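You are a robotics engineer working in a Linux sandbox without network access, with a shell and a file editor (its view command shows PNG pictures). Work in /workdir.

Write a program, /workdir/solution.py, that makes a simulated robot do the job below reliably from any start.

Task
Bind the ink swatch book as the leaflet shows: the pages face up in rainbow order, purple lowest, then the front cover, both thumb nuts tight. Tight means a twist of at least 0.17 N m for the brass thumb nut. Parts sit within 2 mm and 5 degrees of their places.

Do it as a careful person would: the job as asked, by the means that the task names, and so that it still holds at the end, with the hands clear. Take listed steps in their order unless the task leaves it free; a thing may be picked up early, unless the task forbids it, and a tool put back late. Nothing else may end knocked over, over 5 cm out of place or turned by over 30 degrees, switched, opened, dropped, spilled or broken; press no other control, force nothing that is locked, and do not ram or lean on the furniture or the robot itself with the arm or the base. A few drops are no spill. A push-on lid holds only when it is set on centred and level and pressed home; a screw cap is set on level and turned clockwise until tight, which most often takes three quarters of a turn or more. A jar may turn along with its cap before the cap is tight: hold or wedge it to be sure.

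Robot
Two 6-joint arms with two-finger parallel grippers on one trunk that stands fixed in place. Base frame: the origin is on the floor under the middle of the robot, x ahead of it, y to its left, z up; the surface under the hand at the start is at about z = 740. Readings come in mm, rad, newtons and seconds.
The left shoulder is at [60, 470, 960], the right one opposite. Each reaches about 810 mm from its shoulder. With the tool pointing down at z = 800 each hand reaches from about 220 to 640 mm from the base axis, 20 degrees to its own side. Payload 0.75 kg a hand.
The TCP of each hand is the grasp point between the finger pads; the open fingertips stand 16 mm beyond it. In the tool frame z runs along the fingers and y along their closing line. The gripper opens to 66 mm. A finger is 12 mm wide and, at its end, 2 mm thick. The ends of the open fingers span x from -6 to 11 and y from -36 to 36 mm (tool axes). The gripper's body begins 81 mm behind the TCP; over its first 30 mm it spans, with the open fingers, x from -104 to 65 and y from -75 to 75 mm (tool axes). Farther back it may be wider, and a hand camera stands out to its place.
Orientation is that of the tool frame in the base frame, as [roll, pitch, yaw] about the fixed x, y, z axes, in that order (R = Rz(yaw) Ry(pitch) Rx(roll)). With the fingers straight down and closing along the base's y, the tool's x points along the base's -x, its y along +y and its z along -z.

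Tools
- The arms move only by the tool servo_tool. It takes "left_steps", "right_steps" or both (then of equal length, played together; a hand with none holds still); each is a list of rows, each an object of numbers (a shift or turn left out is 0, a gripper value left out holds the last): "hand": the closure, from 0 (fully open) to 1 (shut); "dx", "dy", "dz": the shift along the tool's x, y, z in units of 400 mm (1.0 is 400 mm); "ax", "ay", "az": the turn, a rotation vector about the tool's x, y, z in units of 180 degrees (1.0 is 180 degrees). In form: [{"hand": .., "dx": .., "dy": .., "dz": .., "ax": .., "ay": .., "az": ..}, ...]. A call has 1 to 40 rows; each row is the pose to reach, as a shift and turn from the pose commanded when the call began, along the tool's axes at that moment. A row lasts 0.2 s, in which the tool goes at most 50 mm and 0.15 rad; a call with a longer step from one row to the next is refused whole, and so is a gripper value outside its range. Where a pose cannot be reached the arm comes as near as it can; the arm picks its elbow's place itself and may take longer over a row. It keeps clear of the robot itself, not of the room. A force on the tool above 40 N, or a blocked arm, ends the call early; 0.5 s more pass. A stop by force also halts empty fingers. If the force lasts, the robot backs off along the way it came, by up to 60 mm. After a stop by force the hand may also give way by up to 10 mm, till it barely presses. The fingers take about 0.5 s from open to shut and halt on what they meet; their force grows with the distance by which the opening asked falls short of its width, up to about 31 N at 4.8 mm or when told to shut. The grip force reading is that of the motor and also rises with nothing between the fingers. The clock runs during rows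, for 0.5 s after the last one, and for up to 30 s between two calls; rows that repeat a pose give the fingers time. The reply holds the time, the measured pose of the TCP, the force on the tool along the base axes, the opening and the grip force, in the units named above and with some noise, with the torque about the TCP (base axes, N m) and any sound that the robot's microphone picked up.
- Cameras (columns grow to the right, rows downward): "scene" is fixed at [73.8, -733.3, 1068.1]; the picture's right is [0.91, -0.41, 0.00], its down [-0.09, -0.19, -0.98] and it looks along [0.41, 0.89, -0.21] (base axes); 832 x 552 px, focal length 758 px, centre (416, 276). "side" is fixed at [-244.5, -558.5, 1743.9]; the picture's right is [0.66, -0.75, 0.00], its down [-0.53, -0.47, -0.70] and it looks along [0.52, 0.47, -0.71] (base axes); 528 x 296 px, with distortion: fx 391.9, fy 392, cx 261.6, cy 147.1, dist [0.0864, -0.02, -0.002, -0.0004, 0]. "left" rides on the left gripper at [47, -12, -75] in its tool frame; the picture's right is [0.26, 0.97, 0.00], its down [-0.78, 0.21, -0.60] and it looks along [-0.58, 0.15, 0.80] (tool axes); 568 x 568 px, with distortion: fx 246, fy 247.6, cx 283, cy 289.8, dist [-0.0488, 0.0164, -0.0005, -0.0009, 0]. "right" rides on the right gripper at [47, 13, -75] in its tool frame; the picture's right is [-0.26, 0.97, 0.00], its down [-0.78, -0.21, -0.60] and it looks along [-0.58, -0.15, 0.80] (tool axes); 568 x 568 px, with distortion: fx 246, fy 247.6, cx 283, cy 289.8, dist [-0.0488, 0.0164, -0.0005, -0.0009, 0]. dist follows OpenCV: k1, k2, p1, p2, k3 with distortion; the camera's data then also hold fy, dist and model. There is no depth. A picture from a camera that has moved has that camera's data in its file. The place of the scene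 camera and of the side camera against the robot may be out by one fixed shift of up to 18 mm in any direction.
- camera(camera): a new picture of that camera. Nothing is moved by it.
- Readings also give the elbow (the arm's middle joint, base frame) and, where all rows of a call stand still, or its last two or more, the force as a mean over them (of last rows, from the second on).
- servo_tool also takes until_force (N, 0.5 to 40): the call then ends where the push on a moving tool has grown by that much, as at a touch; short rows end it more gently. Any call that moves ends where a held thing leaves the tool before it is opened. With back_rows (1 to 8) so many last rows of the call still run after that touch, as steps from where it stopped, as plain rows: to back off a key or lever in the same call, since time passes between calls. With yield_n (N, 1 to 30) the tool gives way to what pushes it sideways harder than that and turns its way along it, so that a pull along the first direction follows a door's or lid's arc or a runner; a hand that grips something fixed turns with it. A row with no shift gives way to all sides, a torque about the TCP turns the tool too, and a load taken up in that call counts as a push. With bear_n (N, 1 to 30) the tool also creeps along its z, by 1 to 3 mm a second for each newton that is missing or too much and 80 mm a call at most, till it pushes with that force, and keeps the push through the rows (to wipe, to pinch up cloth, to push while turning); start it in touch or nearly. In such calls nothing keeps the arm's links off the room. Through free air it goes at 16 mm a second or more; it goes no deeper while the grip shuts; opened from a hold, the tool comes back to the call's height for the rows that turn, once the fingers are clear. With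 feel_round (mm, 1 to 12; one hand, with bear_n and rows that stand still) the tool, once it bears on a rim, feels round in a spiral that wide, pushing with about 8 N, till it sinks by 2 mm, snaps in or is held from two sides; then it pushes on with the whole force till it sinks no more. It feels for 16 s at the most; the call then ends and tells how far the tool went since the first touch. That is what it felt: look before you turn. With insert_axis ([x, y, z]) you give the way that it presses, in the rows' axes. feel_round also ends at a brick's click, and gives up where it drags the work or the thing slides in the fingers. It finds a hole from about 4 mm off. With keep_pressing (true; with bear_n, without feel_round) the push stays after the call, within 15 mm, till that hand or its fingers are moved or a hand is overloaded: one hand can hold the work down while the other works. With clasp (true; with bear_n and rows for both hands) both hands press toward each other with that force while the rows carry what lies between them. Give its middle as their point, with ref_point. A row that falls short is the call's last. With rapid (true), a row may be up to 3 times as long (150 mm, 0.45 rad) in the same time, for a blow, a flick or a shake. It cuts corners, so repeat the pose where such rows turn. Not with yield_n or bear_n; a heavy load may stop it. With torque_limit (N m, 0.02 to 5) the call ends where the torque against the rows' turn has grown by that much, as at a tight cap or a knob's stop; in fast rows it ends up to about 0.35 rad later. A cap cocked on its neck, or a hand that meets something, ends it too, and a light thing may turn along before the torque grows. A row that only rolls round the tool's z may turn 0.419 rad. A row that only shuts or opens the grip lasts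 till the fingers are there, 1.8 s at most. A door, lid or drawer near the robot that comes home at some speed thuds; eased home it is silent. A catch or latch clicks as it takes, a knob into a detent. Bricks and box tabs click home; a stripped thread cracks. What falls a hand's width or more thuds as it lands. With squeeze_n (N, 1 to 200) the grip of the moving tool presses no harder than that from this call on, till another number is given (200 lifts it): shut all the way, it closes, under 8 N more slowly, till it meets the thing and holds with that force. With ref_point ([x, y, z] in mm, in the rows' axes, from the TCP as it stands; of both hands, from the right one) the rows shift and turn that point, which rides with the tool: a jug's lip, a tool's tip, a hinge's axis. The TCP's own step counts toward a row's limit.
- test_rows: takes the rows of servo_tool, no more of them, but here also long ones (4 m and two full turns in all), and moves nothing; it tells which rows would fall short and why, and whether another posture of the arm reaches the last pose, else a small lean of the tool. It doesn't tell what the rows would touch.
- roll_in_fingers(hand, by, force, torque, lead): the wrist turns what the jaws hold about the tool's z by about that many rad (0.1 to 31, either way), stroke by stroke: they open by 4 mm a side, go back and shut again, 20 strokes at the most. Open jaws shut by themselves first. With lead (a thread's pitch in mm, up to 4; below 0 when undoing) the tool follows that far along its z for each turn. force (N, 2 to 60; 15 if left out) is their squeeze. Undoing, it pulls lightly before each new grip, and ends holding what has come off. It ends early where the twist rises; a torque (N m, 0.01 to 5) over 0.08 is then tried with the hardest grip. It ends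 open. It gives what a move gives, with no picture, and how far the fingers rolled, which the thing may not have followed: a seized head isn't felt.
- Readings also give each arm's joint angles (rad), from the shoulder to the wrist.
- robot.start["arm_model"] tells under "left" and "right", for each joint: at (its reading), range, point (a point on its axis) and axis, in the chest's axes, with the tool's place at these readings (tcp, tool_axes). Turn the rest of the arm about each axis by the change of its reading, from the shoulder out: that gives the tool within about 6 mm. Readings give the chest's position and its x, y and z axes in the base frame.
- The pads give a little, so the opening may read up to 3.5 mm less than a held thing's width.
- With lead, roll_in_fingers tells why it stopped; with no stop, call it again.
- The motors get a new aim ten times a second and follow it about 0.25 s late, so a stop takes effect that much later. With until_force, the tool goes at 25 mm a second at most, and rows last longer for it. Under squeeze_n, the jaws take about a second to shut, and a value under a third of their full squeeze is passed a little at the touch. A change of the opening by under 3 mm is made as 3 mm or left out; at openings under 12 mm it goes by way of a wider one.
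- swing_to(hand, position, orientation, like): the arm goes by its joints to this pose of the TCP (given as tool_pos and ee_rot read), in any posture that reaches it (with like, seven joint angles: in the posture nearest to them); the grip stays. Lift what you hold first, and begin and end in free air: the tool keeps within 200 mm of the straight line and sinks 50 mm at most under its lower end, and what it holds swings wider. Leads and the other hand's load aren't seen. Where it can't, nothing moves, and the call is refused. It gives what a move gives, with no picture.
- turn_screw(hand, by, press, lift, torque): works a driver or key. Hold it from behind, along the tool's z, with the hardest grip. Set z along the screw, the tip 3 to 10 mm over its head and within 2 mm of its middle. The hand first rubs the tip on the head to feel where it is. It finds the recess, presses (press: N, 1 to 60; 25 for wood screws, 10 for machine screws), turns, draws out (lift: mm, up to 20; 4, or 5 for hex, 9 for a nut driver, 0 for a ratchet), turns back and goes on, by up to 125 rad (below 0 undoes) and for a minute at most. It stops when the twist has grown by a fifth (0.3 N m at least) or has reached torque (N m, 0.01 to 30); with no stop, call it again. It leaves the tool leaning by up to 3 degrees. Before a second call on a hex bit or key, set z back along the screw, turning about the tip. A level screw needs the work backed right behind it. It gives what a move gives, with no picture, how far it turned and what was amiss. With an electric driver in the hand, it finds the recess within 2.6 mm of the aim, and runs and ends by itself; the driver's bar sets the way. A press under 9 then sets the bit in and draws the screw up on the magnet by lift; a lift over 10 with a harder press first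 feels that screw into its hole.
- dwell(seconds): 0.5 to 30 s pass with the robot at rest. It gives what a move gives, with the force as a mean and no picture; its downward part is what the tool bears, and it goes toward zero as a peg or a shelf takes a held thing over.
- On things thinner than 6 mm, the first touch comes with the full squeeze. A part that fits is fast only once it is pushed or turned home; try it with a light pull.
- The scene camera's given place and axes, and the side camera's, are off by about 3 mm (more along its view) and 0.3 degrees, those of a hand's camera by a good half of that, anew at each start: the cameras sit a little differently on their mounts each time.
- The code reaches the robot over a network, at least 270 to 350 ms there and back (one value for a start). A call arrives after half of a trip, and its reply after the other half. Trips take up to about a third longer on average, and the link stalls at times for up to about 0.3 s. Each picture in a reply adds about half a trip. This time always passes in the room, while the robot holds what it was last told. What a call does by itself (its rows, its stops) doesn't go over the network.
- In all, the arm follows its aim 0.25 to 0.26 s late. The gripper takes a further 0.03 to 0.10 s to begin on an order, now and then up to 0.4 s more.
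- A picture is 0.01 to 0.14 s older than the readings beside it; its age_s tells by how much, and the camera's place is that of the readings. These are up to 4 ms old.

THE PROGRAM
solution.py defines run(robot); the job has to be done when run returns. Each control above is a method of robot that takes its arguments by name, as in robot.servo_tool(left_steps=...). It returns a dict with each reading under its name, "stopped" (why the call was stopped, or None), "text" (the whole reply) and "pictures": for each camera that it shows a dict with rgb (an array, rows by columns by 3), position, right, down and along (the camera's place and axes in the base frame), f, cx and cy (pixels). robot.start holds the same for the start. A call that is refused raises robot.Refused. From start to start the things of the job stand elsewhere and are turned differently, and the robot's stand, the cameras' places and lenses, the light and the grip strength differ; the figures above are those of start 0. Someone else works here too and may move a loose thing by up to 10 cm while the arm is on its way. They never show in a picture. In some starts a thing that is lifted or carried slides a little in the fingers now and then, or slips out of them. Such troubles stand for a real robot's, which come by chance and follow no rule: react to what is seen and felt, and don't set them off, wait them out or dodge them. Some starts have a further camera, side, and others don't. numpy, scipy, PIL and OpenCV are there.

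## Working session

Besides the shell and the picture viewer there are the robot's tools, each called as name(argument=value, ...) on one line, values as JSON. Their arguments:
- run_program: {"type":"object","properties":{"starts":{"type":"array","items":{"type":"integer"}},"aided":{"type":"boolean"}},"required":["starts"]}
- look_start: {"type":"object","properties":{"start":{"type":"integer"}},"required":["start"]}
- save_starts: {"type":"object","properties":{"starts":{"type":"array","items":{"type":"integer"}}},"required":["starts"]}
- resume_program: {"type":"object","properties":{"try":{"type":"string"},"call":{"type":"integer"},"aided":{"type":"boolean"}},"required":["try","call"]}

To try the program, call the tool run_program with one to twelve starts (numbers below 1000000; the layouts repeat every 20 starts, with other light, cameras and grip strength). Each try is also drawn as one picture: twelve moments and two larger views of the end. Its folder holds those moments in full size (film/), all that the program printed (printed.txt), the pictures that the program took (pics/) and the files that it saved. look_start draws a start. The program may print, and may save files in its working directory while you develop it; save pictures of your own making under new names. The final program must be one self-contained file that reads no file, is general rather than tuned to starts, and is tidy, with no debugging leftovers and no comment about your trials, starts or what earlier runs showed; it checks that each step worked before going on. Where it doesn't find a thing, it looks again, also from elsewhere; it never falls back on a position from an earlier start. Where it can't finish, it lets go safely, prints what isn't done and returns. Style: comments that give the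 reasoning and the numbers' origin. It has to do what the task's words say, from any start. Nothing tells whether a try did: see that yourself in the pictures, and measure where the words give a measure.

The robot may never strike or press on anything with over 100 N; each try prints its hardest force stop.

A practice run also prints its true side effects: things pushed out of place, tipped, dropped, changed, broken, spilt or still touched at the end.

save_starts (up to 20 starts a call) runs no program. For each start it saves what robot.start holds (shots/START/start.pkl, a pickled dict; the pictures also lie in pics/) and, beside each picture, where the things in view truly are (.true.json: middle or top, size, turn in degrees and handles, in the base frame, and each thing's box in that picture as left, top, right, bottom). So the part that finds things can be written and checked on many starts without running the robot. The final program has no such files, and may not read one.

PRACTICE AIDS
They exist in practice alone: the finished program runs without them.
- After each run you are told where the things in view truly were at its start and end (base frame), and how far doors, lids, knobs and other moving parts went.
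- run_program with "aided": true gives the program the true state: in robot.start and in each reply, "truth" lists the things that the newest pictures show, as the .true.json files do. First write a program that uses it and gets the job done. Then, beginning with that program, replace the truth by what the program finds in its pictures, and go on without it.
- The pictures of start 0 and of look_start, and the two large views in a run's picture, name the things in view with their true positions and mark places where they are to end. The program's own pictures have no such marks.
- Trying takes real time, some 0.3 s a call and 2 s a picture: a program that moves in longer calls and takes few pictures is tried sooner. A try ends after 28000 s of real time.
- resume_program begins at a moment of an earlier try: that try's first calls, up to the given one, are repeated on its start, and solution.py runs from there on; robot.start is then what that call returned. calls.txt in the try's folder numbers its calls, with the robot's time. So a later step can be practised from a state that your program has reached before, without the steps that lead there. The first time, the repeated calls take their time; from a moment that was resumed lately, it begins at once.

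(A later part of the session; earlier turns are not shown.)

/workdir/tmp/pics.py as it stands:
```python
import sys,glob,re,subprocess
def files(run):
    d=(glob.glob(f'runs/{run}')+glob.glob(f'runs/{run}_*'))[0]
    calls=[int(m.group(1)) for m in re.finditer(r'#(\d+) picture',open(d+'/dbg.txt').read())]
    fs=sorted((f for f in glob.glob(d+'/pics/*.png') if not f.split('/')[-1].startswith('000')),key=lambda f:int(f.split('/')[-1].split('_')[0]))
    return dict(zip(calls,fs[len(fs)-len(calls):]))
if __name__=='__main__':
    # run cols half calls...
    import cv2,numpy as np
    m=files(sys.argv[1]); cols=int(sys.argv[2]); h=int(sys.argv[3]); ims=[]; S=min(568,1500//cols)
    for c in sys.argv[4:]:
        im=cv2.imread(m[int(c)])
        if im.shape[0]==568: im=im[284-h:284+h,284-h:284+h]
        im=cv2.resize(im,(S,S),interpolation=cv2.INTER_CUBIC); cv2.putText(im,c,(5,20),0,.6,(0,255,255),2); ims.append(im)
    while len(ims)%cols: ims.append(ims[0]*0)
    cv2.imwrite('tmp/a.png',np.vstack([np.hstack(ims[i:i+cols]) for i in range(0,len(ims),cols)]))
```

run_program(starts=[1,6,0,3,19,7], aided=true)

```text
start 1: the program ran to its end; ended at 1011 s after 531 calls; force stops 0; side effects: none; picture: runs/015_start1/film.png
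truly, at the start (base frame, mm): purple swatch page middle [416.0, -55.0, 761.0], turned -90.0 degrees; blue swatch page middle [504.0, 325.0, 761.0], turned -90.0 degrees; green swatch page middle [328.0, -55.0, 761.0], turned -90.0 degrees; yellow swatch page middle [328.0, 325.0, 761.0], turned -90.0 degrees; orange swatch page middle [504.0, -55.0, 761.0], turned -90.0 degrees; red swatch page middle [416.0, 325.0, 761.0], turned -90.0 degrees; front cover middle [512.0, 135.0, 761.0], turned -90.0 degrees; brass thumb nut middle [332.0, 175.0, 757.0], turned -90.0 degrees; brass thumb nut middle [332.0, 95.0, 757.0], turned -90.0 degrees; back cover with posts middle [420.0, 135.0, 780.0], turned -90.0 degrees; leaf-stamped t-shirt middle [448.0, -306.0, 770.0], its own corners (two of the hem, then the upper outer ends) [[467.0, -258.0, 742.0], [462.0, -323.0, 741.0], [465.0, -390.0, 741.0], [409.0, -244.0, 741.0]], the middle of its top edge [437.0, -359.0, 767.0], 21% lying open; swatch book board middle [420.0, 135.0, 753.0], turned -90.0 degrees; leaflet middle [676.0, 138.0, 873.0], turned -92.0 degrees
truly, at the end (base frame, mm): purple swatch page middle [417.0, 135.0, 767.0], turned -90.0 degrees; blue swatch page middle [415.0, 135.0, 770.0], turned -90.0 degrees; green swatch page middle [416.0, 135.0, 773.0], turned -90.0 degrees; yellow swatch page middle [416.0, 136.0, 776.0], turned -90.0 degrees; orange swatch page middle [416.0, 135.0, 779.0], turned -90.0 degrees; red swatch page middle [416.0, 136.0, 782.0], turned -90.0 degrees; front cover middle [460.0, 135.0, 769.0], turned -90.0 degrees; brass thumb nut middle [435.0, 175.0, 800.0], turned -81.0 degrees; brass thumb nut middle [435.0, 95.0, 800.0], turned -80.0 degrees; leaf-stamped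 t-shirt middle [448.0, -306.0, 770.0], its own corners (two of the hem, then the upper outer ends) [[467.0, -258.0, 742.0], [462.0, -323.0, 741.0], [465.0, -390.0, 741.0], [409.0, -244.0, 741.0]], the middle of its top edge [437.0, -359.0, 767.0], 21% lying open; folded yellow t-shirt middle [400.0, -615.0, 771.0], turned -89.0 degrees; folded yellow t-shirt middle [410.0, -610.0, 750.0], turned -91.0 degrees; back cover with posts middle [420.0, 135.0, 780.0], turned -90.0 degrees; swatch book board middle [420.0, 135.0, 753.0], turned -90.0 degrees; leaflet middle [676.0, 138.0, 873.0], turned -92.0 degrees
Trying again: dropped on purpose
Done purple
Trying again: dropped on purpose
Done blue
Trying again: dropped on purpose
Done green
Trying again: dropped on purpose
Done yellow
Trying again: dropped on purpose
Done orange
Trying again: dropped on purpose
Done red
Trying again: dropped on purpose
Trying again: the cover page is out of reach
Trying again: the cover page is out of reach
Trying again: the cover page is out of reach
Trying again: the cover page is out of reach
Trying again: the cover page is out of reach
Trying again: the cover page is out of reach
Trying again: the cover page is out of reach
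FAILED cover it failed again and again
Trying again: dropped on purpose
Done [14. 40.  0.]
Trying again: dropped on purpose
Done [ 14. -40.   0.]

start 6: the program ran to its end; ended at 2783 s after 1466 calls; force stops 0; side effects: none; picture: runs/015_start6/film.png
truly, at the start (base frame, mm): purple swatch page middle [366.0, -155.0, 761.0], turned -90.0 degrees; blue swatch page middle [454.0, 225.0, 761.0], turned -90.0 degrees; green swatch page middle [278.0, -155.0, 761.0], turned -90.0 degrees; yellow swatch page middle [278.0, 225.0, 761.0], turned -90.0 degrees; orange swatch page middle [454.0, -155.0, 761.0], turned -90.0 degrees; red swatch page middle [366.0, 225.0, 761.0], turned -90.0 degrees; front cover middle [462.0, 35.0, 761.0], turned -90.0 degrees; brass thumb nut middle [282.0, 75.0, 757.0], turned -90.0 degrees; brass thumb nut middle [282.0, -5.0, 757.0], turned -90.0 degrees; back cover with posts middle [370.0, 35.0, 780.0], turned -90.0 degrees; swatch book board middle [370.0, 35.0, 753.0], turned -90.0 degrees; leaf-stamped t-shirt middle [398.0, -406.0, 770.0], its own corners (two of the hem, then the upper outer ends) [[417.0, -358.0, 742.0], [412.0, -423.0, 741.0], [415.0, -490.0, 741.0], [359.0, -344.0, 741.0]], the middle of its top edge [387.0, -459.0, 767.0], 21% lying open; leaflet middle [650.0, 14.0, 873.0], turned -92.0 degrees
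truly, at the end (base frame, mm): purple swatch page middle [364.0, 35.0, 767.0], turned -90.0 degrees; blue swatch page middle [365.0, 36.0, 770.0], turned -90.0 degrees; green swatch page middle [365.0, 36.0, 773.0], turned -90.0 degrees; yellow swatch page middle [364.0, 37.0, 776.0], turned -90.0 degrees; orange swatch page middle [365.0, 35.0, 779.0], turned -90.0 degrees; red swatch page middle [365.0, 36.0, 782.0], turned -90.0 degrees; front cover middle [435.0, 38.0, 758.0], turned -90.0 degrees; brass thumb nut middle [356.0, 83.0, 790.0], turned -76.0 degrees; brass thumb nut middle [383.0, 76.0, 800.0], turned -74.0 degrees; leaf-stamped t-shirt middle [398.0, -406.0, 770.0], its own corners (two of the hem, then the upper outer ends) [[417.0, -358.0, 742.0], [412.0, -423.0, 741.0], [415.0, -490.0, 741.0], [359.0, -344.0, 741.0]], the middle of its top edge [387.0, -459.0, 767.0], 21% lying open; folded yellow t-shirt middle [360.0, -713.0, 750.0], turned -91.0 degrees; folded yellow t-shirt middle [349.0, -725.0, 771.0], turned -87.0 degrees; back cover with posts middle [368.0, 36.0, 780.0], turned -90.0 degrees; swatch book board middle [368.0, 36.0, 753.0], turned -90.0 degrees
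Trying again: dropped on purpose
Done purple
Trying again: dropped on purpose
Done blue
Trying again: dropped on purpose
Done green
Trying again: dropped on purpose
Trying again: the grip on the yellow part reads 0.0 mm
Trying again: the grip on the yellow part reads 0.0 mm
Trying again: the grip on the yellow part reads 0.0 mm
Trying again: the grip on the yellow part reads 0.0 mm
Done yellow
Trying again: dropped on purpose
Done orange
Trying again: dropped on purpose
Done red
Trying again: dropped on purpose
Trying again: the grip on the cover part reads 0.0 mm
Trying again: the left hand has met something
Trying again: the left hand has met something
Trying again: the left hand has met something
Trying again: the left hand has met something
Trying again: the left hand has met something
Trying again: the left hand has met something
FAILED cover it failed again and again
Trying again: dropped on purpose
Trying again: the nut part cannot be made out in the fingers
Done [14. 40.  0.]
Trying again: a loose nut is nowhere to be seen
Trying again: a loose nut is nowhere to be seen
Trying again: a loose nut is nowhere to be seen
Trying again: the nut is no longer where it was
Trying again: a loose nut is nowhere to be seen
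Trying again: a loose nut is nowhere to be seen
Trying again: a loose nut is nowhere to be seen
Trying again: a loose nut is nowhere to be seen
FAILED [ 14. -40.   0.] it failed again and again

start 0: the program ran to its end; ended at 2634 s after 1351 calls; force stops 0; side effects: none; picture: runs/015_start0/film.png
truly, at the start (base frame, mm): purple swatch page middle [416.0, -155.0, 761.0], turned -90.0 degrees; blue swatch page middle [504.0, 225.0, 761.0], turned -90.0 degrees; green swatch page middle [328.0, -155.0, 761.0], turned -90.0 degrees; yellow swatch page middle [328.0, 225.0, 761.0], turned -90.0 degrees; orange swatch page middle [504.0, -155.0, 761.0], turned -90.0 degrees; red swatch page middle [416.0, 225.0, 761.0], turned -90.0 degrees; front cover middle [512.0, 35.0, 761.0], turned -90.0 degrees; brass thumb nut middle [332.0, 75.0, 757.0], turned -90.0 degrees; brass thumb nut middle [332.0, -5.0, 757.0], turned -90.0 degrees; back cover with posts middle [420.0, 35.0, 780.0], turned -90.0 degrees; leaf-stamped t-shirt middle [448.0, -406.0, 770.0], its own corners (two of the hem, then the upper outer ends) [[467.0, -358.0, 742.0], [462.0, -423.0, 741.0], [465.0, -490.0, 741.0], [409.0, -344.0, 741.0]], the middle of its top edge [437.0, -459.0, 767.0], 21% lying open; swatch book board middle [420.0, 35.0, 753.0], turned -90.0 degrees; leaflet middle [696.0, -10.0, 873.0], turned -90.0 degrees
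truly, at the end (base frame, mm): purple swatch page middle [417.0, 35.0, 767.0], turned -90.0 degrees; blue swatch page middle [417.0, 35.0, 770.0], turned -90.0 degrees; green swatch page middle [417.0, 35.0, 773.0], turned -90.0 degrees; yellow swatch page middle [417.0, 36.0, 776.0], turned -90.0 degrees; orange swatch page middle [417.0, 35.0, 779.0], turned -90.0 degrees; red swatch page middle [416.0, 36.0, 782.0], turned -90.0 degrees; front cover middle [482.0, 34.0, 757.0], turned -90.0 degrees; brass thumb nut middle [424.0, 117.0, 759.0], turned -96.0 degrees; brass thumb nut middle [435.0, 75.0, 800.0], turned -67.0 degrees; leaf-stamped t-shirt middle [448.0, -406.0, 770.0], its own corners (two of the hem, then the upper outer ends) [[467.0, -358.0, 742.0], [462.0, -423.0, 741.0], [465.0, -490.0, 741.0], [409.0, -344.0, 741.0]], the middle of its top edge [437.0, -459.0, 767.0], 21% lying open; folded yellow t-shirt middle [400.0, -715.0, 771.0], turned -89.0 degrees; folded yellow t-shirt middle [410.0, -711.0, 750.0], turned -91.0 degrees; back cover with posts middle [420.0, 35.0, 780.0], turned -90.0 degrees; swatch book board middle [420.0, 35.0, 753.0], turned -90.0 degrees
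Trying again: dropped on purpose
Done purple
Trying again: dropped on purpose
Done blue
Trying again: dropped on purpose
Done green
Trying again: dropped on purpose
Done yellow
Trying again: dropped on purpose
Done orange
Trying again: dropped on purpose
Done red
Trying again: dropped on purpose
Trying again: the grip on the cover part reads 0.0 mm
Trying again: the grip on the cover part reads 0.0 mm
Trying again: the grip on the cover part reads 0.0 mm
Trying again: the grip on the cover part reads 0.0 mm
Trying again: the grip on the cover part reads 0.0 mm
Trying again: the grip on the cover part reads 0.0 mm
Trying again: the grip on the cover part reads 0.0 mm
FAILED cover it failed again and again
Trying again: the nut is no longer where it was
Trying again: dropped on purpose
Trying again: the left arm stopped: stopped in row 10 (left hand): the held thing left the tool; the commanded pose is now the measured one
Trying again: the nut part has slipped out
Done [14. 40.  0.]
Trying again: a loose nut is nowhere to be seen
Trying again: a loose nut is nowhere to be seen
Trying again: a loose nut is nowhere to be seen
Trying again: a loose nut is nowhere to be seen
Trying again: a loose nut is nowhere to be seen
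Trying again: a loose nut is nowhere to be seen
Trying again: the right hand has met something
Trying again: a loose nut is nowhere to be seen
FAILED [ 14. -40.   0.] it failed again and again

start 3: the program ran to its end; ended at 3205 s after 1829 calls; force stops 0; side effects: none; picture: runs/015_start3/film.png
truly, at the start (base frame, mm): purple swatch page middle [416.0, -5.0, 761.0], turned -90.0 degrees; blue swatch page middle [504.0, 375.0, 761.0], turned -90.0 degrees; green swatch page middle [328.0, -5.0, 761.0], turned -90.0 degrees; yellow swatch page middle [328.0, 375.0, 761.0], turned -90.0 degrees; orange swatch page middle [504.0, -5.0, 761.0], turned -90.0 degrees; red swatch page middle [416.0, 375.0, 761.0], turned -90.0 degrees; front cover middle [512.0, 185.0, 761.0], turned -90.0 degrees; brass thumb nut middle [332.0, 225.0, 757.0], turned -90.0 degrees; brass thumb nut middle [332.0, 145.0, 757.0], turned -90.0 degrees; leaf-stamped t-shirt middle [448.0, -256.0, 770.0], its own corners (two of the hem, then the upper outer ends) [[467.0, -208.0, 742.0], [462.0, -273.0, 741.0], [465.0, -340.0, 741.0], [409.0, -194.0, 741.0]], the middle of its top edge [437.0, -309.0, 767.0], 21% lying open; back cover with posts middle [420.0, 185.0, 780.0], turned -90.0 degrees; swatch book board middle [420.0, 185.0, 753.0], turned -90.0 degrees; leaflet middle [691.0, 104.0, 873.0], turned -94.0 degrees
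truly, at the end (base frame, mm): purple swatch page middle [416.0, 186.0, 767.0], turned -90.0 degrees; blue swatch page middle [486.0, 226.0, 761.0], turned -91.0 degrees; green swatch page middle [415.0, 186.0, 770.0], turned -90.0 degrees; yellow swatch page middle [415.0, 185.0, 773.0], turned -90.0 degrees; orange swatch page middle [415.0, 186.0, 776.0], turned -90.0 degrees; red swatch page middle [415.0, 186.0, 779.0], turned -90.0 degrees; front cover middle [504.0, 183.0, 764.0], turned -94.0 degrees; brass thumb nut middle [434.0, 226.0, 800.0], turned -82.0 degrees; brass thumb nut middle [411.0, 142.0, 787.0], turned -83.0 degrees; folded yellow t-shirt middle [400.0, -565.0, 771.0], turned -89.0 degrees; leaf-stamped t-shirt middle [448.0, -256.0, 770.0], its own corners (two of the hem, then the upper outer ends) [[467.0, -208.0, 742.0], [462.0, -273.0, 741.0], [465.0, -340.0, 741.0], [409.0, -194.0, 741.0]], the middle of its top edge [437.0, -309.0, 767.0], 21% lying open; folded yellow t-shirt middle [410.0, -560.0, 750.0], turned -91.0 degrees; back cover with posts middle [420.0, 186.0, 780.0], turned -90.0 degrees; swatch book board middle [420.0, 185.0, 753.0], turned -90.0 degrees
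Trying again: dropped on purpose
Done purple
Trying again: dropped on purpose
Trying again: the blue page is nowhere to be seen
Trying again: the blue page is nowhere to be seen
Trying again: the blue page is nowhere to be seen
Trying again: the blue page is nowhere to be seen
Trying again: the blue page is nowhere to be seen
Trying again: the blue page is nowhere to be seen
Trying again: the blue page is nowhere to be seen
FAILED blue it failed again and again
Trying again: dropped on purpose
Done green
Trying again: dropped on purpose
Done yellow
Trying again: dropped on purpose
Done orange
Trying again: dropped on purpose
Done red
Trying again: the cover part has slipped out
FAILED cover it failed again and again
Trying again: dropped on purpose
Done [14. 40.  0.]
Trying again: dropped on purpose
Trying again: a loose nut is nowhere to be seen
Trying again: a loose nut is nowhere to be seen
Trying again: a loose nut is nowhere to be seen
Trying again: a loose nut is nowhere to be seen
Trying again: a loose nut is nowhere to be seen
Trying again: a loose nut is nowhere to be seen
Trying again: a loose nut is nowhere to be seen
FAILED [ 14. -40.   0.] it failed again and again

start 19: the program ran to its end; ended at 8832 s after 4031 calls; force stops 0; side effects: none; picture: runs/015_start19/film.png
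truly, at the start (base frame, mm): purple swatch page middle [466.0, -155.0, 761.0], turned -90.0 degrees; blue swatch page middle [554.0, 225.0, 761.0], turned -90.0 degrees; green swatch page middle [378.0, -155.0, 761.0], turned -90.0 degrees; yellow swatch page middle [378.0, 225.0, 761.0], turned -90.0 degrees; orange swatch page middle [554.0, -155.0, 761.0], turned -90.0 degrees; red swatch page middle [466.0, 225.0, 761.0], turned -90.0 degrees; front cover middle [562.0, 35.0, 761.0], turned -90.0 degrees; brass thumb nut middle [382.0, 75.0, 757.0], turned -90.0 degrees; brass thumb nut middle [400.0, 10.0, 757.0], turned 146.0 degrees; leaf-stamped t-shirt middle [498.0, -406.0, 770.0], its own corners (two of the hem, then the upper outer ends) [[517.0, -358.0, 742.0], [512.0, -423.0, 741.0], [515.0, -490.0, 741.0], [459.0, -344.0, 741.0]], the middle of its top edge [487.0, -459.0, 767.0], 21% lying open; back cover with posts middle [470.0, 35.0, 780.0], turned -90.0 degrees; swatch book board middle [470.0, 35.0, 753.0], turned -90.0 degrees
truly, at the end (base frame, mm): purple swatch page middle [499.0, -68.0, 764.0], turned -91.0 degrees; blue swatch page middle [438.0, 37.0, 769.0], turned -95.0 degrees; green swatch page middle [378.0, -155.0, 761.0], turned -90.0 degrees; yellow swatch page middle [378.0, 225.0, 761.0], turned -90.0 degrees; orange swatch page middle [554.0, -155.0, 761.0], turned -90.0 degrees; red swatch page middle [466.0, 225.0, 761.0], turned -90.0 degrees; front cover middle [562.0, 35.0, 761.0], turned -90.0 degrees; brass thumb nut middle [382.0, 75.0, 757.0], turned -90.0 degrees; brass thumb nut middle [400.0, 10.0, 757.0], turned 146.0 degrees; leaf-stamped t-shirt middle [498.0, -406.0, 770.0], its own corners (two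 of the hem, then the upper outer ends) [[517.0, -358.0, 742.0], [512.0, -423.0, 741.0], [515.0, -490.0, 741.0], [459.0, -344.0, 741.0]], the middle of its top edge [487.0, -459.0, 767.0], 21% lying open; folded yellow t-shirt middle [450.0, -715.0, 771.0], turned -89.0 degrees; folded yellow t-shirt middle [460.0, -711.0, 750.0], turned -91.0 degrees; back cover with posts middle [470.0, 37.0, 782.0], turned -90.0 degrees; swatch book board middle [470.0, 35.0, 753.0], turned -90.0 degrees
 it was
Trying again: the book is not where it was
Trying again: the book is not where it was
Trying again: the book is not where it was
FAILED green it failed again and again
Trying again: the book is not where it was
Trying again: the book is not where it was
Trying again: the book is not where it was
Trying again: the book is not where it was
Trying again: the book is not where it was
Trying again: the book is not where it was
Trying again: the book is not where it was
Trying again: the book is not where it was
FAILED yellow it failed again and again
Trying again: the book is not where it was
Trying again: the book is not where it was
Trying again: the book is not where it was
Trying again: the book is not where it was
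Trying again: the book is nowhere to be seen
Trying again: the book is not where it was
Trying again: the book is not where it was
Trying again: the book is not where it was
FAILED orange it failed again and again
Trying again: the book is not where it was
Trying again: the book is not where it was
Trying again: the book is not where it was
Trying again: the book is not where it was
Trying again: the book is not where it was
Trying again: the book is not where it was
Trying again: the book is not where it was
Trying again: the book is not where it was
FAILED red it failed again and again
Trying again: the book is not where it was
Trying again: the book is not where it was
Trying again: the book is not where it was
Trying again: the book is not where it was
Trying again: the book is not where it was
Trying again: the book is not where it was
Trying again: the book is not where it was
Trying again: the left hand has met something
FAILED cover it failed again and again
Trying again: the book is not where it was
Trying again: the book is not where it was
Trying again: the book is not where it was
Trying again: the book is not where it was
Trying again: the book is not where it was
Trying again: the book is not where it was
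Trying again: the book is not where it was
Trying again: the book is not where it was
FAILED [14. 40.  0.] it failed again and again
Trying again: the book is not where it was
Trying again: the book is not where it was
Trying again: the book is not where it was
Trying again: the book is nowhere to be seen
Trying again: the book is not where it was
Trying again: the book is not where it was
Trying again: the book is not where it was
Trying again: the book is not where it was
FAILED [ 14. -40.   0.] it failed again and again

start 7: the program ran to its end; ended at 1074 s after 543 calls; force stops 0; side effects: none; picture: runs/015_start7/film.png
truly, at the start (base frame, mm): purple swatch page middle [516.0, -105.0, 761.0], turned -90.0 degrees; blue swatch page middle [604.0, 275.0, 761.0], turned -90.0 degrees; green swatch page middle [428.0, -105.0, 761.0], turned -90.0 degrees; yellow swatch page middle [428.0, 275.0, 761.0], turned -90.0 degrees; orange swatch page middle [604.0, -105.0, 761.0], turned -90.0 degrees; red swatch page middle [516.0, 275.0, 761.0], turned -90.0 degrees; front cover middle [612.0, 85.0, 761.0], turned -90.0 degrees; brass thumb nut middle [412.0, 139.0, 757.0], turned 38.0 degrees; brass thumb nut middle [421.0, 57.0, 757.0], turned 71.0 degrees; back cover with posts middle [520.0, 85.0, 780.0], turned -90.0 degrees; swatch book board middle [520.0, 85.0, 753.0], turned -90.0 degrees; leaf-stamped t-shirt middle [548.0, -356.0, 770.0], its own corners (two of the hem, then the upper outer ends) [[567.0, -307.0, 742.0], [562.0, -373.0, 741.0], [565.0, -440.0, 741.0], [509.0, -293.0, 741.0]], the middle of its top edge [537.0, -409.0, 767.0], 21% lying open
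truly, at the end (base frame, mm): purple swatch page middle [516.0, 86.0, 767.0], turned -91.0 degrees; blue swatch page middle [515.0, 86.0, 770.0], turned -90.0 degrees; green swatch page middle [515.0, 85.0, 773.0], turned -90.0 degrees; yellow swatch page middle [516.0, 86.0, 776.0], turned -90.0 degrees; orange swatch page middle [515.0, 86.0, 779.0], turned -90.0 degrees; red swatch page middle [515.0, 86.0, 782.0], turned -90.0 degrees; front cover middle [520.0, 86.0, 785.0], turned -90.0 degrees; brass thumb nut middle [534.0, 126.0, 800.0], turned 44.0 degrees; brass thumb nut middle [534.0, 46.0, 800.0], turned 71.0 degrees; leaf-stamped t-shirt middle [548.0, -356.0, 770.0], its own corners (two of the hem, then the upper outer ends) [[567.0, -307.0, 742.0], [562.0, -373.0, 741.0], [565.0, -440.0, 741.0], [509.0, -293.0, 741.0]], the middle of its top edge [537.0, -409.0, 767.0], 21% lying open; folded yellow t-shirt middle [500.0, -664.0, 771.0], turned -89.0 degrees; folded yellow t-shirt middle [510.0, -660.0, 750.0], turned -91.0 degrees; back cover with posts middle [520.0, 86.0, 780.0], turned -90.0 degrees; swatch book board middle [520.0, 85.0, 753.0], turned -90.0 degrees
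Trying again: dropped on purpose
Done purple
Trying again: dropped on purpose
Done blue
Trying again: dropped on purpose
Done green
Trying again: dropped on purpose
Done yellow
Trying again: dropped on purpose
Done orange
Trying again: dropped on purpose
Done red
Trying again: dropped on purpose
Done cover
Trying again: dropped on purpose
Done [14. 40.  0.]
Trying again: dropped on purpose
Trying again: the nut is no longer where it was
Done [ 14. -40.   0.]
```

```bash
cd /workdir; grep -m2 TRUTH runs/015_start1/dbg.txt | cut -c1-500; for r in 1 6 0 3 19 7; do echo == $r; grep -E "DROP|TRUTH" runs/015_start$r/dbg.txt | sed "s/'name'://; s/TRUTH//; s/[{}']//g; s/swatch page//; s/brass thumb//" | cut -c9-110 | awk '/DROP/{printf "\n%s", $0; next}{printf " |%s", $0}' | cut -c1-260; echo; done
```

```text
[  49.0] TRUTH {'name': 'purple swatch page', 'centre': [412.0, -48.0, 761.0], 'yaw': -90.0, 'tilt': 0, 'foot_top_z': [760.0, 763.0]}
[ 161.4] TRUTH {'name': 'blue swatch page', 'centre': [499.0, 326.0, 761.0], 'yaw': -90.0, 'tilt': 0, 'foot_top_z': [760.0, 763.0]}
== 1

 DROP purple 7 15 |   purple , centre: [412.0, -48.0, 761.0], yaw: -90.0, tilt: 0, foot_top_z: [760.0, 763.0]
 DROP blue 7 15 |   blue , centre: [499.0, 326.0, 761.0], yaw: -90.0, tilt: 0, foot_top_z: [760.0, 763.0]
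 DROP green 4 15 |   green , centre: [329.0, -54.0, 761.0], yaw: -90.0, tilt: 0, foot_top_z: [760.0, 763.0]
 DROP yellow 9 15 |   yellow , centre: [368.0, 272.0, 757.0], yaw: -90.0, tilt: 11, foot_top_z: [750.0, 764.0] |   folded yellow t-shirt, centre: [400.0, -615.0, 771.0], yaw: -89.0, tilt: 0, foot_top_z: [761.0, 782 |   folded yellow t-shirt, centre: [410.0, -6
 DROP orange 6 14 |   orange , centre: [500.0, -60.0, 761.0], yaw: -90.0, tilt: 0, foot_top_z: [760.0, 763.0]
 DROP red 7 14 |   red , centre: [415.0, 321.0, 761.0], yaw: -89.0, tilt: 0, foot_top_z: [760.0, 763.0]
 DROP cover 9 12 |   front cover, centre: [459.0, 135.0, 769.0], yaw: -90.0, tilt: 50, foot_top_z: [750.0, 789.0] |   back cover with posts, centre: [420.0, 136.0, 780.0], yaw: -90.0, tilt: 0, foot_top_z: [762.0, 799.
 DROP nut 4 12 |    nut, centre: [332.0, 176.0, 757.0], yaw: -90.0, tilt: 0, foot_top_z: [750.0, 764.0] |    nut, centre: [332.0, 95.0, 757.0], yaw: -90.0, tilt: 0, foot_top_z: [750.0, 764.0]
 DROP nut 7 12 |    nut, centre: [435.0, 175.0, 800.0], yaw: -81.0, tilt: 0, foot_top_z: [793.0, 807.0] |    nut, centre: [330.0, 100.0, 757.0], yaw: -89.0, tilt: 0, foot_top_z: [750.0, 764.0]

== 6

 DROP purple 6 15 |   purple , centre: [364.0, -160.0, 761.0], yaw: -90.0, tilt: 0, foot_top_z: [760.0, 763.0]
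 DROP blue 4 15 |   blue , centre: [453.0, 230.0, 761.0], yaw: -90.0, tilt: 0, foot_top_z: [760.0, 763.0]
 DROP green 10 16 |   green , centre: [326.0, -69.0, 763.0], yaw: -87.0, tilt: 19, foot_top_z: [747.0, 778.0]
 DROP yellow 8 16 |   yellow , centre: [301.0, 197.0, 760.0], yaw: -89.0, tilt: 17, foot_top_z: [750.0, 770.0] |   folded yellow t-shirt, centre: [350.0, -715.0, 771.0], yaw: -89.0, tilt: 0, foot_top_z: [761.0, 782 |   folded yellow t-shirt, centre: [360.0, -7
 DROP orange 4 15 |   orange , centre: [454.0, -159.0, 761.0], yaw: -91.0, tilt: 0, foot_top_z: [760.0, 763.0]
 DROP red 8 14 |   red , centre: [385.0, 159.0, 772.0], yaw: -88.0, tilt: 10, foot_top_z: [760.0, 784.0]
 DROP cover 8 12 |   front cover, centre: [439.0, 38.0, 759.0], yaw: -88.0, tilt: 16, foot_top_z: [750.0, 768.0] |   back cover with posts, centre: [370.0, 35.0, 780.0], yaw: -90.0, tilt: 0, foot_top_z: [762.0, 799.0
 DROP nut 9 12 |    nut, centre: [298.0, 73.0, 757.0], yaw: -147.0, tilt: 180, foot_top_z: [750.0, 764.0] |    nut, centre: [280.0, -4.0, 757.0], yaw: -90.0, tilt: 0, foot_top_z: [750.0, 764.0] |    nut, centre: [298.0, 73.0, 757.0], yaw: -147.0, tilt: 180, fo

== 0

 DROP purple 6 15 |   purple , centre: [413.0, -157.0, 761.0], yaw: -91.0, tilt: 0, foot_top_z: [760.0, 763.0]
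 DROP blue 6 15 |   blue , centre: [502.0, 227.0, 761.0], yaw: -90.0, tilt: 0, foot_top_z: [760.0, 763.0]
 DROP green 4 16 |   green , centre: [328.0, -158.0, 761.0], yaw: -89.0, tilt: 0, foot_top_z: [760.0, 763.0]
 DROP yellow 10 16 |   yellow , centre: [380.0, 140.0, 764.0], yaw: -94.0, tilt: 24, foot_top_z: [747.0, 782.0] |   folded yellow t-shirt, centre: [400.0, -715.0, 771.0], yaw: -89.0, tilt: 0, foot_top_z: [761.0, 782 |   folded yellow t-shirt, centre: [410.0, -
 DROP orange 6 15 |   orange , centre: [502.0, -157.0, 761.0], yaw: -91.0, tilt: 0, foot_top_z: [760.0, 763.0]
 DROP red 7 14 |   red , centre: [409.0, 229.0, 761.0], yaw: -90.0, tilt: 0, foot_top_z: [760.0, 763.0]
 DROP cover 8 12 |   front cover, centre: [482.0, 34.0, 757.0], yaw: -90.0, tilt: 14, foot_top_z: [750.0, 765.0] |   back cover with posts, centre: [420.0, 35.0, 780.0], yaw: -90.0, tilt: 0, foot_top_z: [762.0, 799.0
 DROP nut 5 11 |    nut, centre: [404.0, 138.0, 757.0], yaw: -100.0, tilt: 0, foot_top_z: [750.0, 764.0] |    nut, centre: [332.0, -5.0, 757.0], yaw: -90.0, tilt: 0, foot_top_z: [750.0, 764.0] |    nut, centre: [424.0, 117.0, 759.0], yaw: -96.0, tilt: 32, foot

== 3

 DROP purple 5 15 |   purple , centre: [416.0, -1.0, 761.0], yaw: -90.0, tilt: 0, foot_top_z: [760.0, 763.0]
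 DROP blue 12 15 |   blue , centre: [483.0, 228.0, 763.0], yaw: -93.0, tilt: 159, foot_top_z: [750.0, 775.0]
 DROP green 5 15 |   green , centre: [330.0, -3.0, 761.0], yaw: -90.0, tilt: 0, foot_top_z: [760.0, 763.0]
 DROP yellow 4 15 |   yellow , centre: [325.0, 376.0, 761.0], yaw: -90.0, tilt: 0, foot_top_z: [760.0, 763.0] |   folded yellow t-shirt, centre: [400.0, -565.0, 771.0], yaw: -89.0, tilt: 0, foot_top_z: [761.0, 782 |   folded yellow t-shirt, centre: [410.0, -56
 DROP orange 8 14 |   orange , centre: [481.0, -3.0, 758.0], yaw: -91.0, tilt: 14, foot_top_z: [750.0, 767.0]
 DROP red 9 14 |   red , centre: [429.0, 307.0, 771.0], yaw: -90.0, tilt: 9, foot_top_z: [760.0, 782.0] |   front cover, centre: [505.0, 183.0, 764.0], yaw: -94.0, tilt: 19, foot_top_z: [753.0, 774.0] |   back cover with posts, centre: [420.0, 185.0, 780.0], y
 DROP nut 6 12 |    nut, centre: [333.0, 226.0, 757.0], yaw: -90.0, tilt: 0, foot_top_z: [750.0, 764.0] |    nut, centre: [332.0, 145.0, 757.0], yaw: -90.0, tilt: 0, foot_top_z: [750.0, 764.0]
 DROP nut 8 12 |    nut, centre: [434.0, 226.0, 800.0], yaw: -82.0, tilt: 0, foot_top_z: [793.0, 807.0] |    nut, centre: [411.0, 142.0, 787.0], yaw: -83.0, tilt: 0, foot_top_z: [780.0, 794.0]

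== 19

 DROP purple 4 8 |   purple , centre: [484.0, -45.0, 780.0], yaw: -91.0, tilt: 28, foot_top_z: [750.0, 811.0]
 DROP blue 7 15 |   blue , centre: [549.0, 230.0, 761.0], yaw: -90.0, tilt: 0, foot_top_z: [760.0, 763.0] |   blue , centre: [469.0, 37.0, 793.0], yaw: -90.0, tilt: 90, foot_top_z: [761.0, 826.0]

== 7

 DROP purple 9 12 |   purple , centre: [514.0, -99.0, 761.0], yaw: -75.0, tilt: 0, foot_top_z: [760.0, 763.0]
 DROP blue 5 15 |   blue , centre: [598.0, 281.0, 761.0], yaw: -90.0, tilt: 0, foot_top_z: [760.0, 763.0]
 DROP green 8 15 |   green , centre: [437.0, -87.0, 761.0], yaw: -91.0, tilt: 0, foot_top_z: [760.0, 763.0]
 DROP yellow 10 16 |   yellow , centre: [471.0, 200.0, 760.0], yaw: -94.0, tilt: 17, foot_top_z: [748.0, 772.0] |   folded yellow t-shirt, centre: [500.0, -664.0, 771.0], yaw: -89.0, tilt: 0, foot_top_z: [761.0, 782 |   folded yellow t-shirt, centre: [510.0, -
 DROP orange 5 14 |   orange , centre: [608.0, -105.0, 761.0], yaw: -90.0, tilt: 0, foot_top_z: [760.0, 763.0]
 DROP red 7 14 |   red , centre: [511.0, 278.0, 761.0], yaw: -89.0, tilt: 0, foot_top_z: [760.0, 763.0]
 DROP cover 15 18 |   front cover, centre: [467.0, 250.0, 757.0], yaw: -91.0, tilt: 13, foot_top_z: [750.0, 764.0] |   back cover with posts, centre: [520.0, 86.0, 780.0], yaw: -90.0, tilt: 0, foot_top_z: [762.0, 799.0
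 DROP nut 6 13 |    nut, centre: [412.0, 139.0, 757.0], yaw: 38.0, tilt: 0, foot_top_z: [750.0, 764.0] |    nut, centre: [418.0, 63.0, 757.0], yaw: 65.0, tilt: 0, foot_top_z: [750.0, 764.0]
 DROP nut 5 13 |    nut, centre: [534.0, 126.0, 800.0], yaw: 44.0, tilt: 0, foot_top_z: [793.0, 807.0] |    nut, centre: [424.0, 60.0, 757.0], yaw: 64.0, tilt: 0, foot_top_z: [750.0, 764.0]
```

```bash
cd /workdir; for r in 6 0 3; do echo == $r; grep -E "TRUTH.*nut|DROP nut|RECOVER.*(nut|met|tool)|nuts \[\(|nuts \[a" runs/015_start$r/dbg.txt | sed "s/'name'://; s/TRUTH//; s/[{}']//g; s/brass thumb//; s/array//g" | cut -c1-140 | head -22; done; grep -A12 "DROP nut" runs/015_start6/dbg.txt | cut -c1-100 | grep picture; cat tmp/pp.py
```

```text
== 6
[ 943.1] RECOVER <run_path>.Trouble: the left hand has met something
[ 950.4] RECOVER <run_path>.Trouble: the left hand has met something
[ 957.7] RECOVER <run_path>.Trouble: the left hand has met something
[ 965.0] RECOVER <run_path>.Trouble: the left hand has met something
[ 972.2] RECOVER <run_path>.Trouble: the left hand has met something
[ 979.4] RECOVER <run_path>.Trouble: the left hand has met something
[ 993.1]   nuts [([287.18,  -3.75, 765.  ]), ([287.12,  75.82, 764.62])]
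[1010.5] DROP nut 9 12
[1019.9]    nut, centre: [298.0, 73.0, 757.0], yaw: -147.0, tilt: 180, foot_top_z: [750.0, 764.0]
[1019.9]    nut, centre: [280.0, -4.0, 757.0], yaw: -90.0, tilt: 0, foot_top_z: [750.0, 764.0]
[1029.4]   nuts [([305.03,  72.86, 761.64]), ([287.  ,  -3.82, 765.22])]
[1087.2] RECOVER <run_path>.Trouble: the nut part cannot be made out in the fingers
[1108.5]    nut, centre: [298.0, 73.0, 757.0], yaw: -147.0, tilt: 180, foot_top_z: [750.0, 764.0]
[1108.5]    nut, centre: [280.0, -4.0, 757.0], yaw: -90.0, tilt: 0, foot_top_z: [750.0, 764.0]
[1124.6]   nuts [([304.92,  71.71, 764.19]), ([287.05,  -3.73, 765.14])]
[1194.9]   nuts [([286.79,  -4.27, 766.36])]
[1453.9] RECOVER <run_path>.Trouble: a loose nut is nowhere to be seen
[1644.4] RECOVER <run_path>.Trouble: a loose nut is nowhere to be seen
[1834.5] RECOVER <run_path>.Trouble: a loose nut is nowhere to be seen
[1983.3]   nuts [([ 367.14, -607.39,  765.4 ])]
[1992.8] RECOVER <run_path>.Trouble: the nut is no longer where it was
[2202.0] RECOVER <run_path>.Trouble: a loose nut is nowhere to be seen
== 0
[ 990.1]   nuts [([337.04,  -2.43, 764.86]), ([336.54,  76.74, 764.92])]
[ 998.5] RECOVER <run_path>.Trouble: the nut is no longer where it was
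[1011.6]   nuts [([336.28,  -2.61, 763.78]), ([408.61, 138.58, 765.  ])]
[1033.3] DROP nut 5 11
[1042.1]    nut, centre: [404.0, 138.0, 757.0], yaw: -100.0, tilt: 0, foot_top_z: [750.0, 764.0]
[1042.1]    nut, centre: [332.0, -5.0, 757.0], yaw: -90.0, tilt: 0, foot_top_z: [750.0, 764.0]
[1051.9]   nuts [([407.27, 140.1 , 764.16]), ([336.46,  -1.17, 765.05])]
[1076.2] RECOVER <run_path>.Trouble: the left arm stopped: stopped in row 10 (left hand): the held thing left the tool; the commanded pose i
[1080.3]    nut, centre: [424.0, 117.0, 759.0], yaw: -96.0, tilt: 32, foot_top_z: [745.0, 774.0]
[1080.3]    nut, centre: [332.0, -5.0, 757.0], yaw: -90.0, tilt: 0, foot_top_z: [750.0, 764.0]
[1090.1]   nuts [([336.39,  -2.55, 763.41])]
[1107.2] RECOVER <run_path>.Trouble: the nut part has slipped out
[1111.9]    nut, centre: [424.0, 117.0, 759.0], yaw: -96.0, tilt: 32, foot_top_z: [745.0, 774.0]
[1111.9]    nut, centre: [333.0, 0.0, 757.0], yaw: -78.0, tilt: 0, foot_top_z: [750.0, 764.0]
[1129.9]   nuts [([337.06,   2.46, 764.45])]
[1384.3] RECOVER <run_path>.Trouble: a loose nut is nowhere to be seen
[1575.3] RECOVER <run_path>.Trouble: a loose nut is nowhere to be seen
[1768.2] RECOVER <run_path>.Trouble: a loose nut is nowhere to be seen
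[1962.7] RECOVER <run_path>.Trouble: a loose nut is nowhere to be seen
[2158.8] RECOVER <run_path>.Trouble: a loose nut is nowhere to be seen
[2353.6] RECOVER <run_path>.Trouble: a loose nut is nowhere to be seen
[2416.8]   nuts [([425.75, 122.56, 764.7 ])]
== 3
[1969.1]   nuts [([332.48, 142.49, 767.4 ]), ([332.88, 222.04, 767.62])]
[1990.7] DROP nut 6 12
[1999.8]    nut, centre: [333.0, 226.0, 757.0], yaw: -90.0, tilt: 0, foot_top_z: [750.0, 764.0]
[1999.8]    nut, centre: [332.0, 145.0, 757.0], yaw: -90.0, tilt: 0, foot_top_z: [750.0, 764.0]
[2009.8]   nuts [([334.43, 222.49, 766.9 ]), ([332.57, 142.47, 767.23])]
[2066.8]   nuts [([331.73, 142.33, 768.53])]
[2082.9] DROP nut 8 12
[2092.8]    nut, centre: [434.0, 226.0, 800.0], yaw: -82.0, tilt: 0, foot_top_z: [793.0, 807.0]
[2092.8]    nut, centre: [411.0, 142.0, 787.0], yaw: -83.0, tilt: 0, foot_top_z: [780.0, 794.0]
[2255.3] RECOVER <run_path>.Trouble: a loose nut is nowhere to be seen
[2409.9] RECOVER <run_path>.Trouble: a loose nut is nowhere to be seen
[2565.2] RECOVER <run_path>.Trouble: a loose nut is nowhere to be seen
[2721.5] RECOVER <run_path>.Trouble: a loose nut is nowhere to be seen
[2877.0] RECOVER <run_path>.Trouble: a loose nut is nowhere to be seen
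[3037.6] RECOVER <run_path>.Trouble: a loose nut is nowhere to be seen
[3198.0] RECOVER <run_path>.Trouble: a loose nut is nowhere to be seen
[1019.9]    #528 picture scene
[1025.7]    #532 picture left
[1029.4]    #535 picture left
# usage: pp.py cols S  run:call[:x0,y0,size] ...
import sys,cv2,numpy as np
sys.path.insert(0,'/workdir/tmp')
from pics import files
cols=int(sys.argv[1]); S=int(sys.argv[2]); ims=[]
for a in sys.argv[3:]:
    p=a.split(':'); im=cv2.imread(files(p[0])[int(p[1])])
    if len(p)>2: x,y,s=map(int,p[2].split(',')); im=im[y:y+s,x:x+s]
    im=cv2.resize(im,(S,S),interpolation=cv2.INTER_CUBIC); cv2.putText(im,p[0][-7:]+' #'+p[1],(5,20),0,.6,(0,255,255),2); ims.append(im)
while len(ims)%cols: ims.append(ims[0]*0)
cv2.imwrite('/workdir/tmp/a.png',np.vstack([np.hstack(ims[i:i+cols]) for i in range(0,len(ims),cols)]))
```

```bash
cd /workdir; awk '/^\[10[5-9]|^\[110/' runs/015_start0/dbg.txt | grep -v -E "TRUTH|CHECK" | sed 's/array//g; s/lag \[[^]]*\]//' | cut -c1-170 | sed -n 4,40p; grep -n -B3 "nuts \[" runs/015_start3/dbg.txt | grep picture | sed -n 4,6p;  grep -n -B3 "nuts \[array(\[425" runs/015_start0/dbg.txt; grep -A14 "^\[1029.4\]   nuts" runs/015_start6/dbg.txt | grep picture
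```

```text
[1055.8]   open went [-0.5   0.7  -1.    0.08  0.08 -0.  ] #517 F [1.0, -2.0, 0.1] M [0.04, 0.06, 0.0] w 43.9 g 0.2
[1058.2]   approach left [409.29 138.17 794.16] x 1 miss [-0.34 -0.68  0.02 -0.36 -0.07  0.09]  #518 F [-0.7, -1.0, -0.5] M [0.06, 0.05, 0.03] w 43.9 g 0.1
[1059.5]    #520 picture left
[1059.5]     saw  | marks 39
[1066.1]   approach left [409.17 138.69 775.73] x 2 miss [-0.09 -0.51 -0.01  0.02 -0.06  0.09]  #522 F [0.7, 0.0, 0.4] M [0.03, 0.06, 0.01] w 43.9 g 0.0
[1067.5]   lower 5.0 went [ 0.1   0.3  -5.09 -0.    0.01 -0.01] #523 F [0.5, -0.2, 1.5] M [0.05, 0.08, 0.05] w 43.9 g 0.2
[1069.0]   shut went [ 0.11  0.4  -0.39  0.16 -0.   -0.06] #524 F [0.7, -0.2, 5.3] M [-0.02, 0.08, 0.01] w 23.5 g 31.0
[1072.2]    #527 picture left
[1072.2]     saw  | marks 39
[1072.2]   held [407.01 143.25 810.02] yaw 136.6 tilt [0.2  0.36] slip [ 0.24 -0.13  0.61  0.18  0.21 -0.  ]
[1076.2]    #528 servo_tool ['stopped in row 10 (left hand): the held thing left the tool; the commanded pose is now the measured one']
[1076.2] RECOVER <run_path>.Trouble: the left arm stopped: stopped in row 10 (left hand): the held thing left the tool; the commanded pose is now the measured one
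[1080.3]   open went [ 0.1   0.1  -0.09  0.08 -0.08 -0.  ] #530 F [2.0, -1.7, 0.0] M [0.07, 0.06, 0.0] w 66.0 g 0.1
[1080.3]    #531 picture scene
[1080.3] FASTEN [14. 40.  0.] [437.42  78.92 800.06]
[1084.8]   approach left [439.36  76.91 848.06] x 1 miss [-0.04  0.01 -0.43  0.24 -0.09 -0.24]  #533 F [0.8, -0.9, 0.8] M [0.05, 0.07, 0.04] w 66.0 g 0.0
[1086.2]    #535 picture left
[1086.2]   nut_on False
[1086.2]     saw cover(0.90,[ 1.1 -0.5 -2.3]) red(0.91,[-0.  -0.  -0.6]) book(0.97,[-0.  -0.  -0.6]) | marks 42
[1090.1]    #538 picture left
[1090.1]     saw cover(0.82,[ 1.2 -0.6 -2.6]) | marks 42
[1090.1]   nuts [([336.39,  -2.55, 763.41])]
[1094.3]   open went [ 0.   0.  -0.4 -0.   0.  -0. ] #540 F [0.6, -2.0, 1.4] M [0.13, 0.03, -0.04] w 44.0 g 0.1
[1096.8]   approach left [337.81  -4.97 793.41] x 1 miss [ 3.18  1.29  0.81  0.18 -0.52 -0.05]  #541 F [1.2, -0.9, 1.7] M [0.06, 0.03, 0.01] w 44.0 g 0.0
[1098.1]    #543 picture left
[1098.1]     saw  | marks 42
[1101.1]   approach left [337.    -4.88 774.62] x 1 miss [-0.26 -0.16 -0.53  0.29 -0.13 -0.01]  #544 F [0.5, -0.8, 1.4] M [0.09, 0.08, -0.02] w 44.0 g 0.1
[1102.5]   lower 4.5 went [ 0.    0.31 -4.4  -0.1  -0.05 -0.01] #545 F [0.1, -0.3, 1.2] M [0.07, 0.05, -0.02] w 44.0 g 0.1
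[1103.9]   shut went [ 0.1   0.1  -0.3   0.03  0.08 -0.11] #546 F [0.5, -1.7, 7.8] M [0.12, 0.0, -0.01] w 23.0 g 31.4
[1107.2]    #549 picture left
[1107.2] RECOVER <run_path>.Trouble: the nut part has slipped out
917-[2102.6]    #1190 picture left
920-[2106.8]    #1193 picture left
923-[2111.2]    #1196 picture left
1096-[2409.3]   nuts []
1097-[2416.8]    #1240 picture left
1098-[2416.8]     saw red(0.94,[-0.1  0.5  0.3]) | marks 76
1099:[2416.8]   nuts [array([425.75, 122.56, 764.7 ])]
[1036.9]    #540 picture left
[1047.3]    #547 picture left
[1054.6]    #551 picture left
```

```bash
cd /workdir; python3 tmp/pp.py 3 400 015_start6:535:130,30,300 015_start6:540:130,100,300 015_start6:547:130,100,300 015_start0:538:130,30,300 015_start0:1240 015_start0:549:130,100,300 015_start3:1190:130,100,300 015_start3:1193 015_start3:1196
```

```text
(no output)
```

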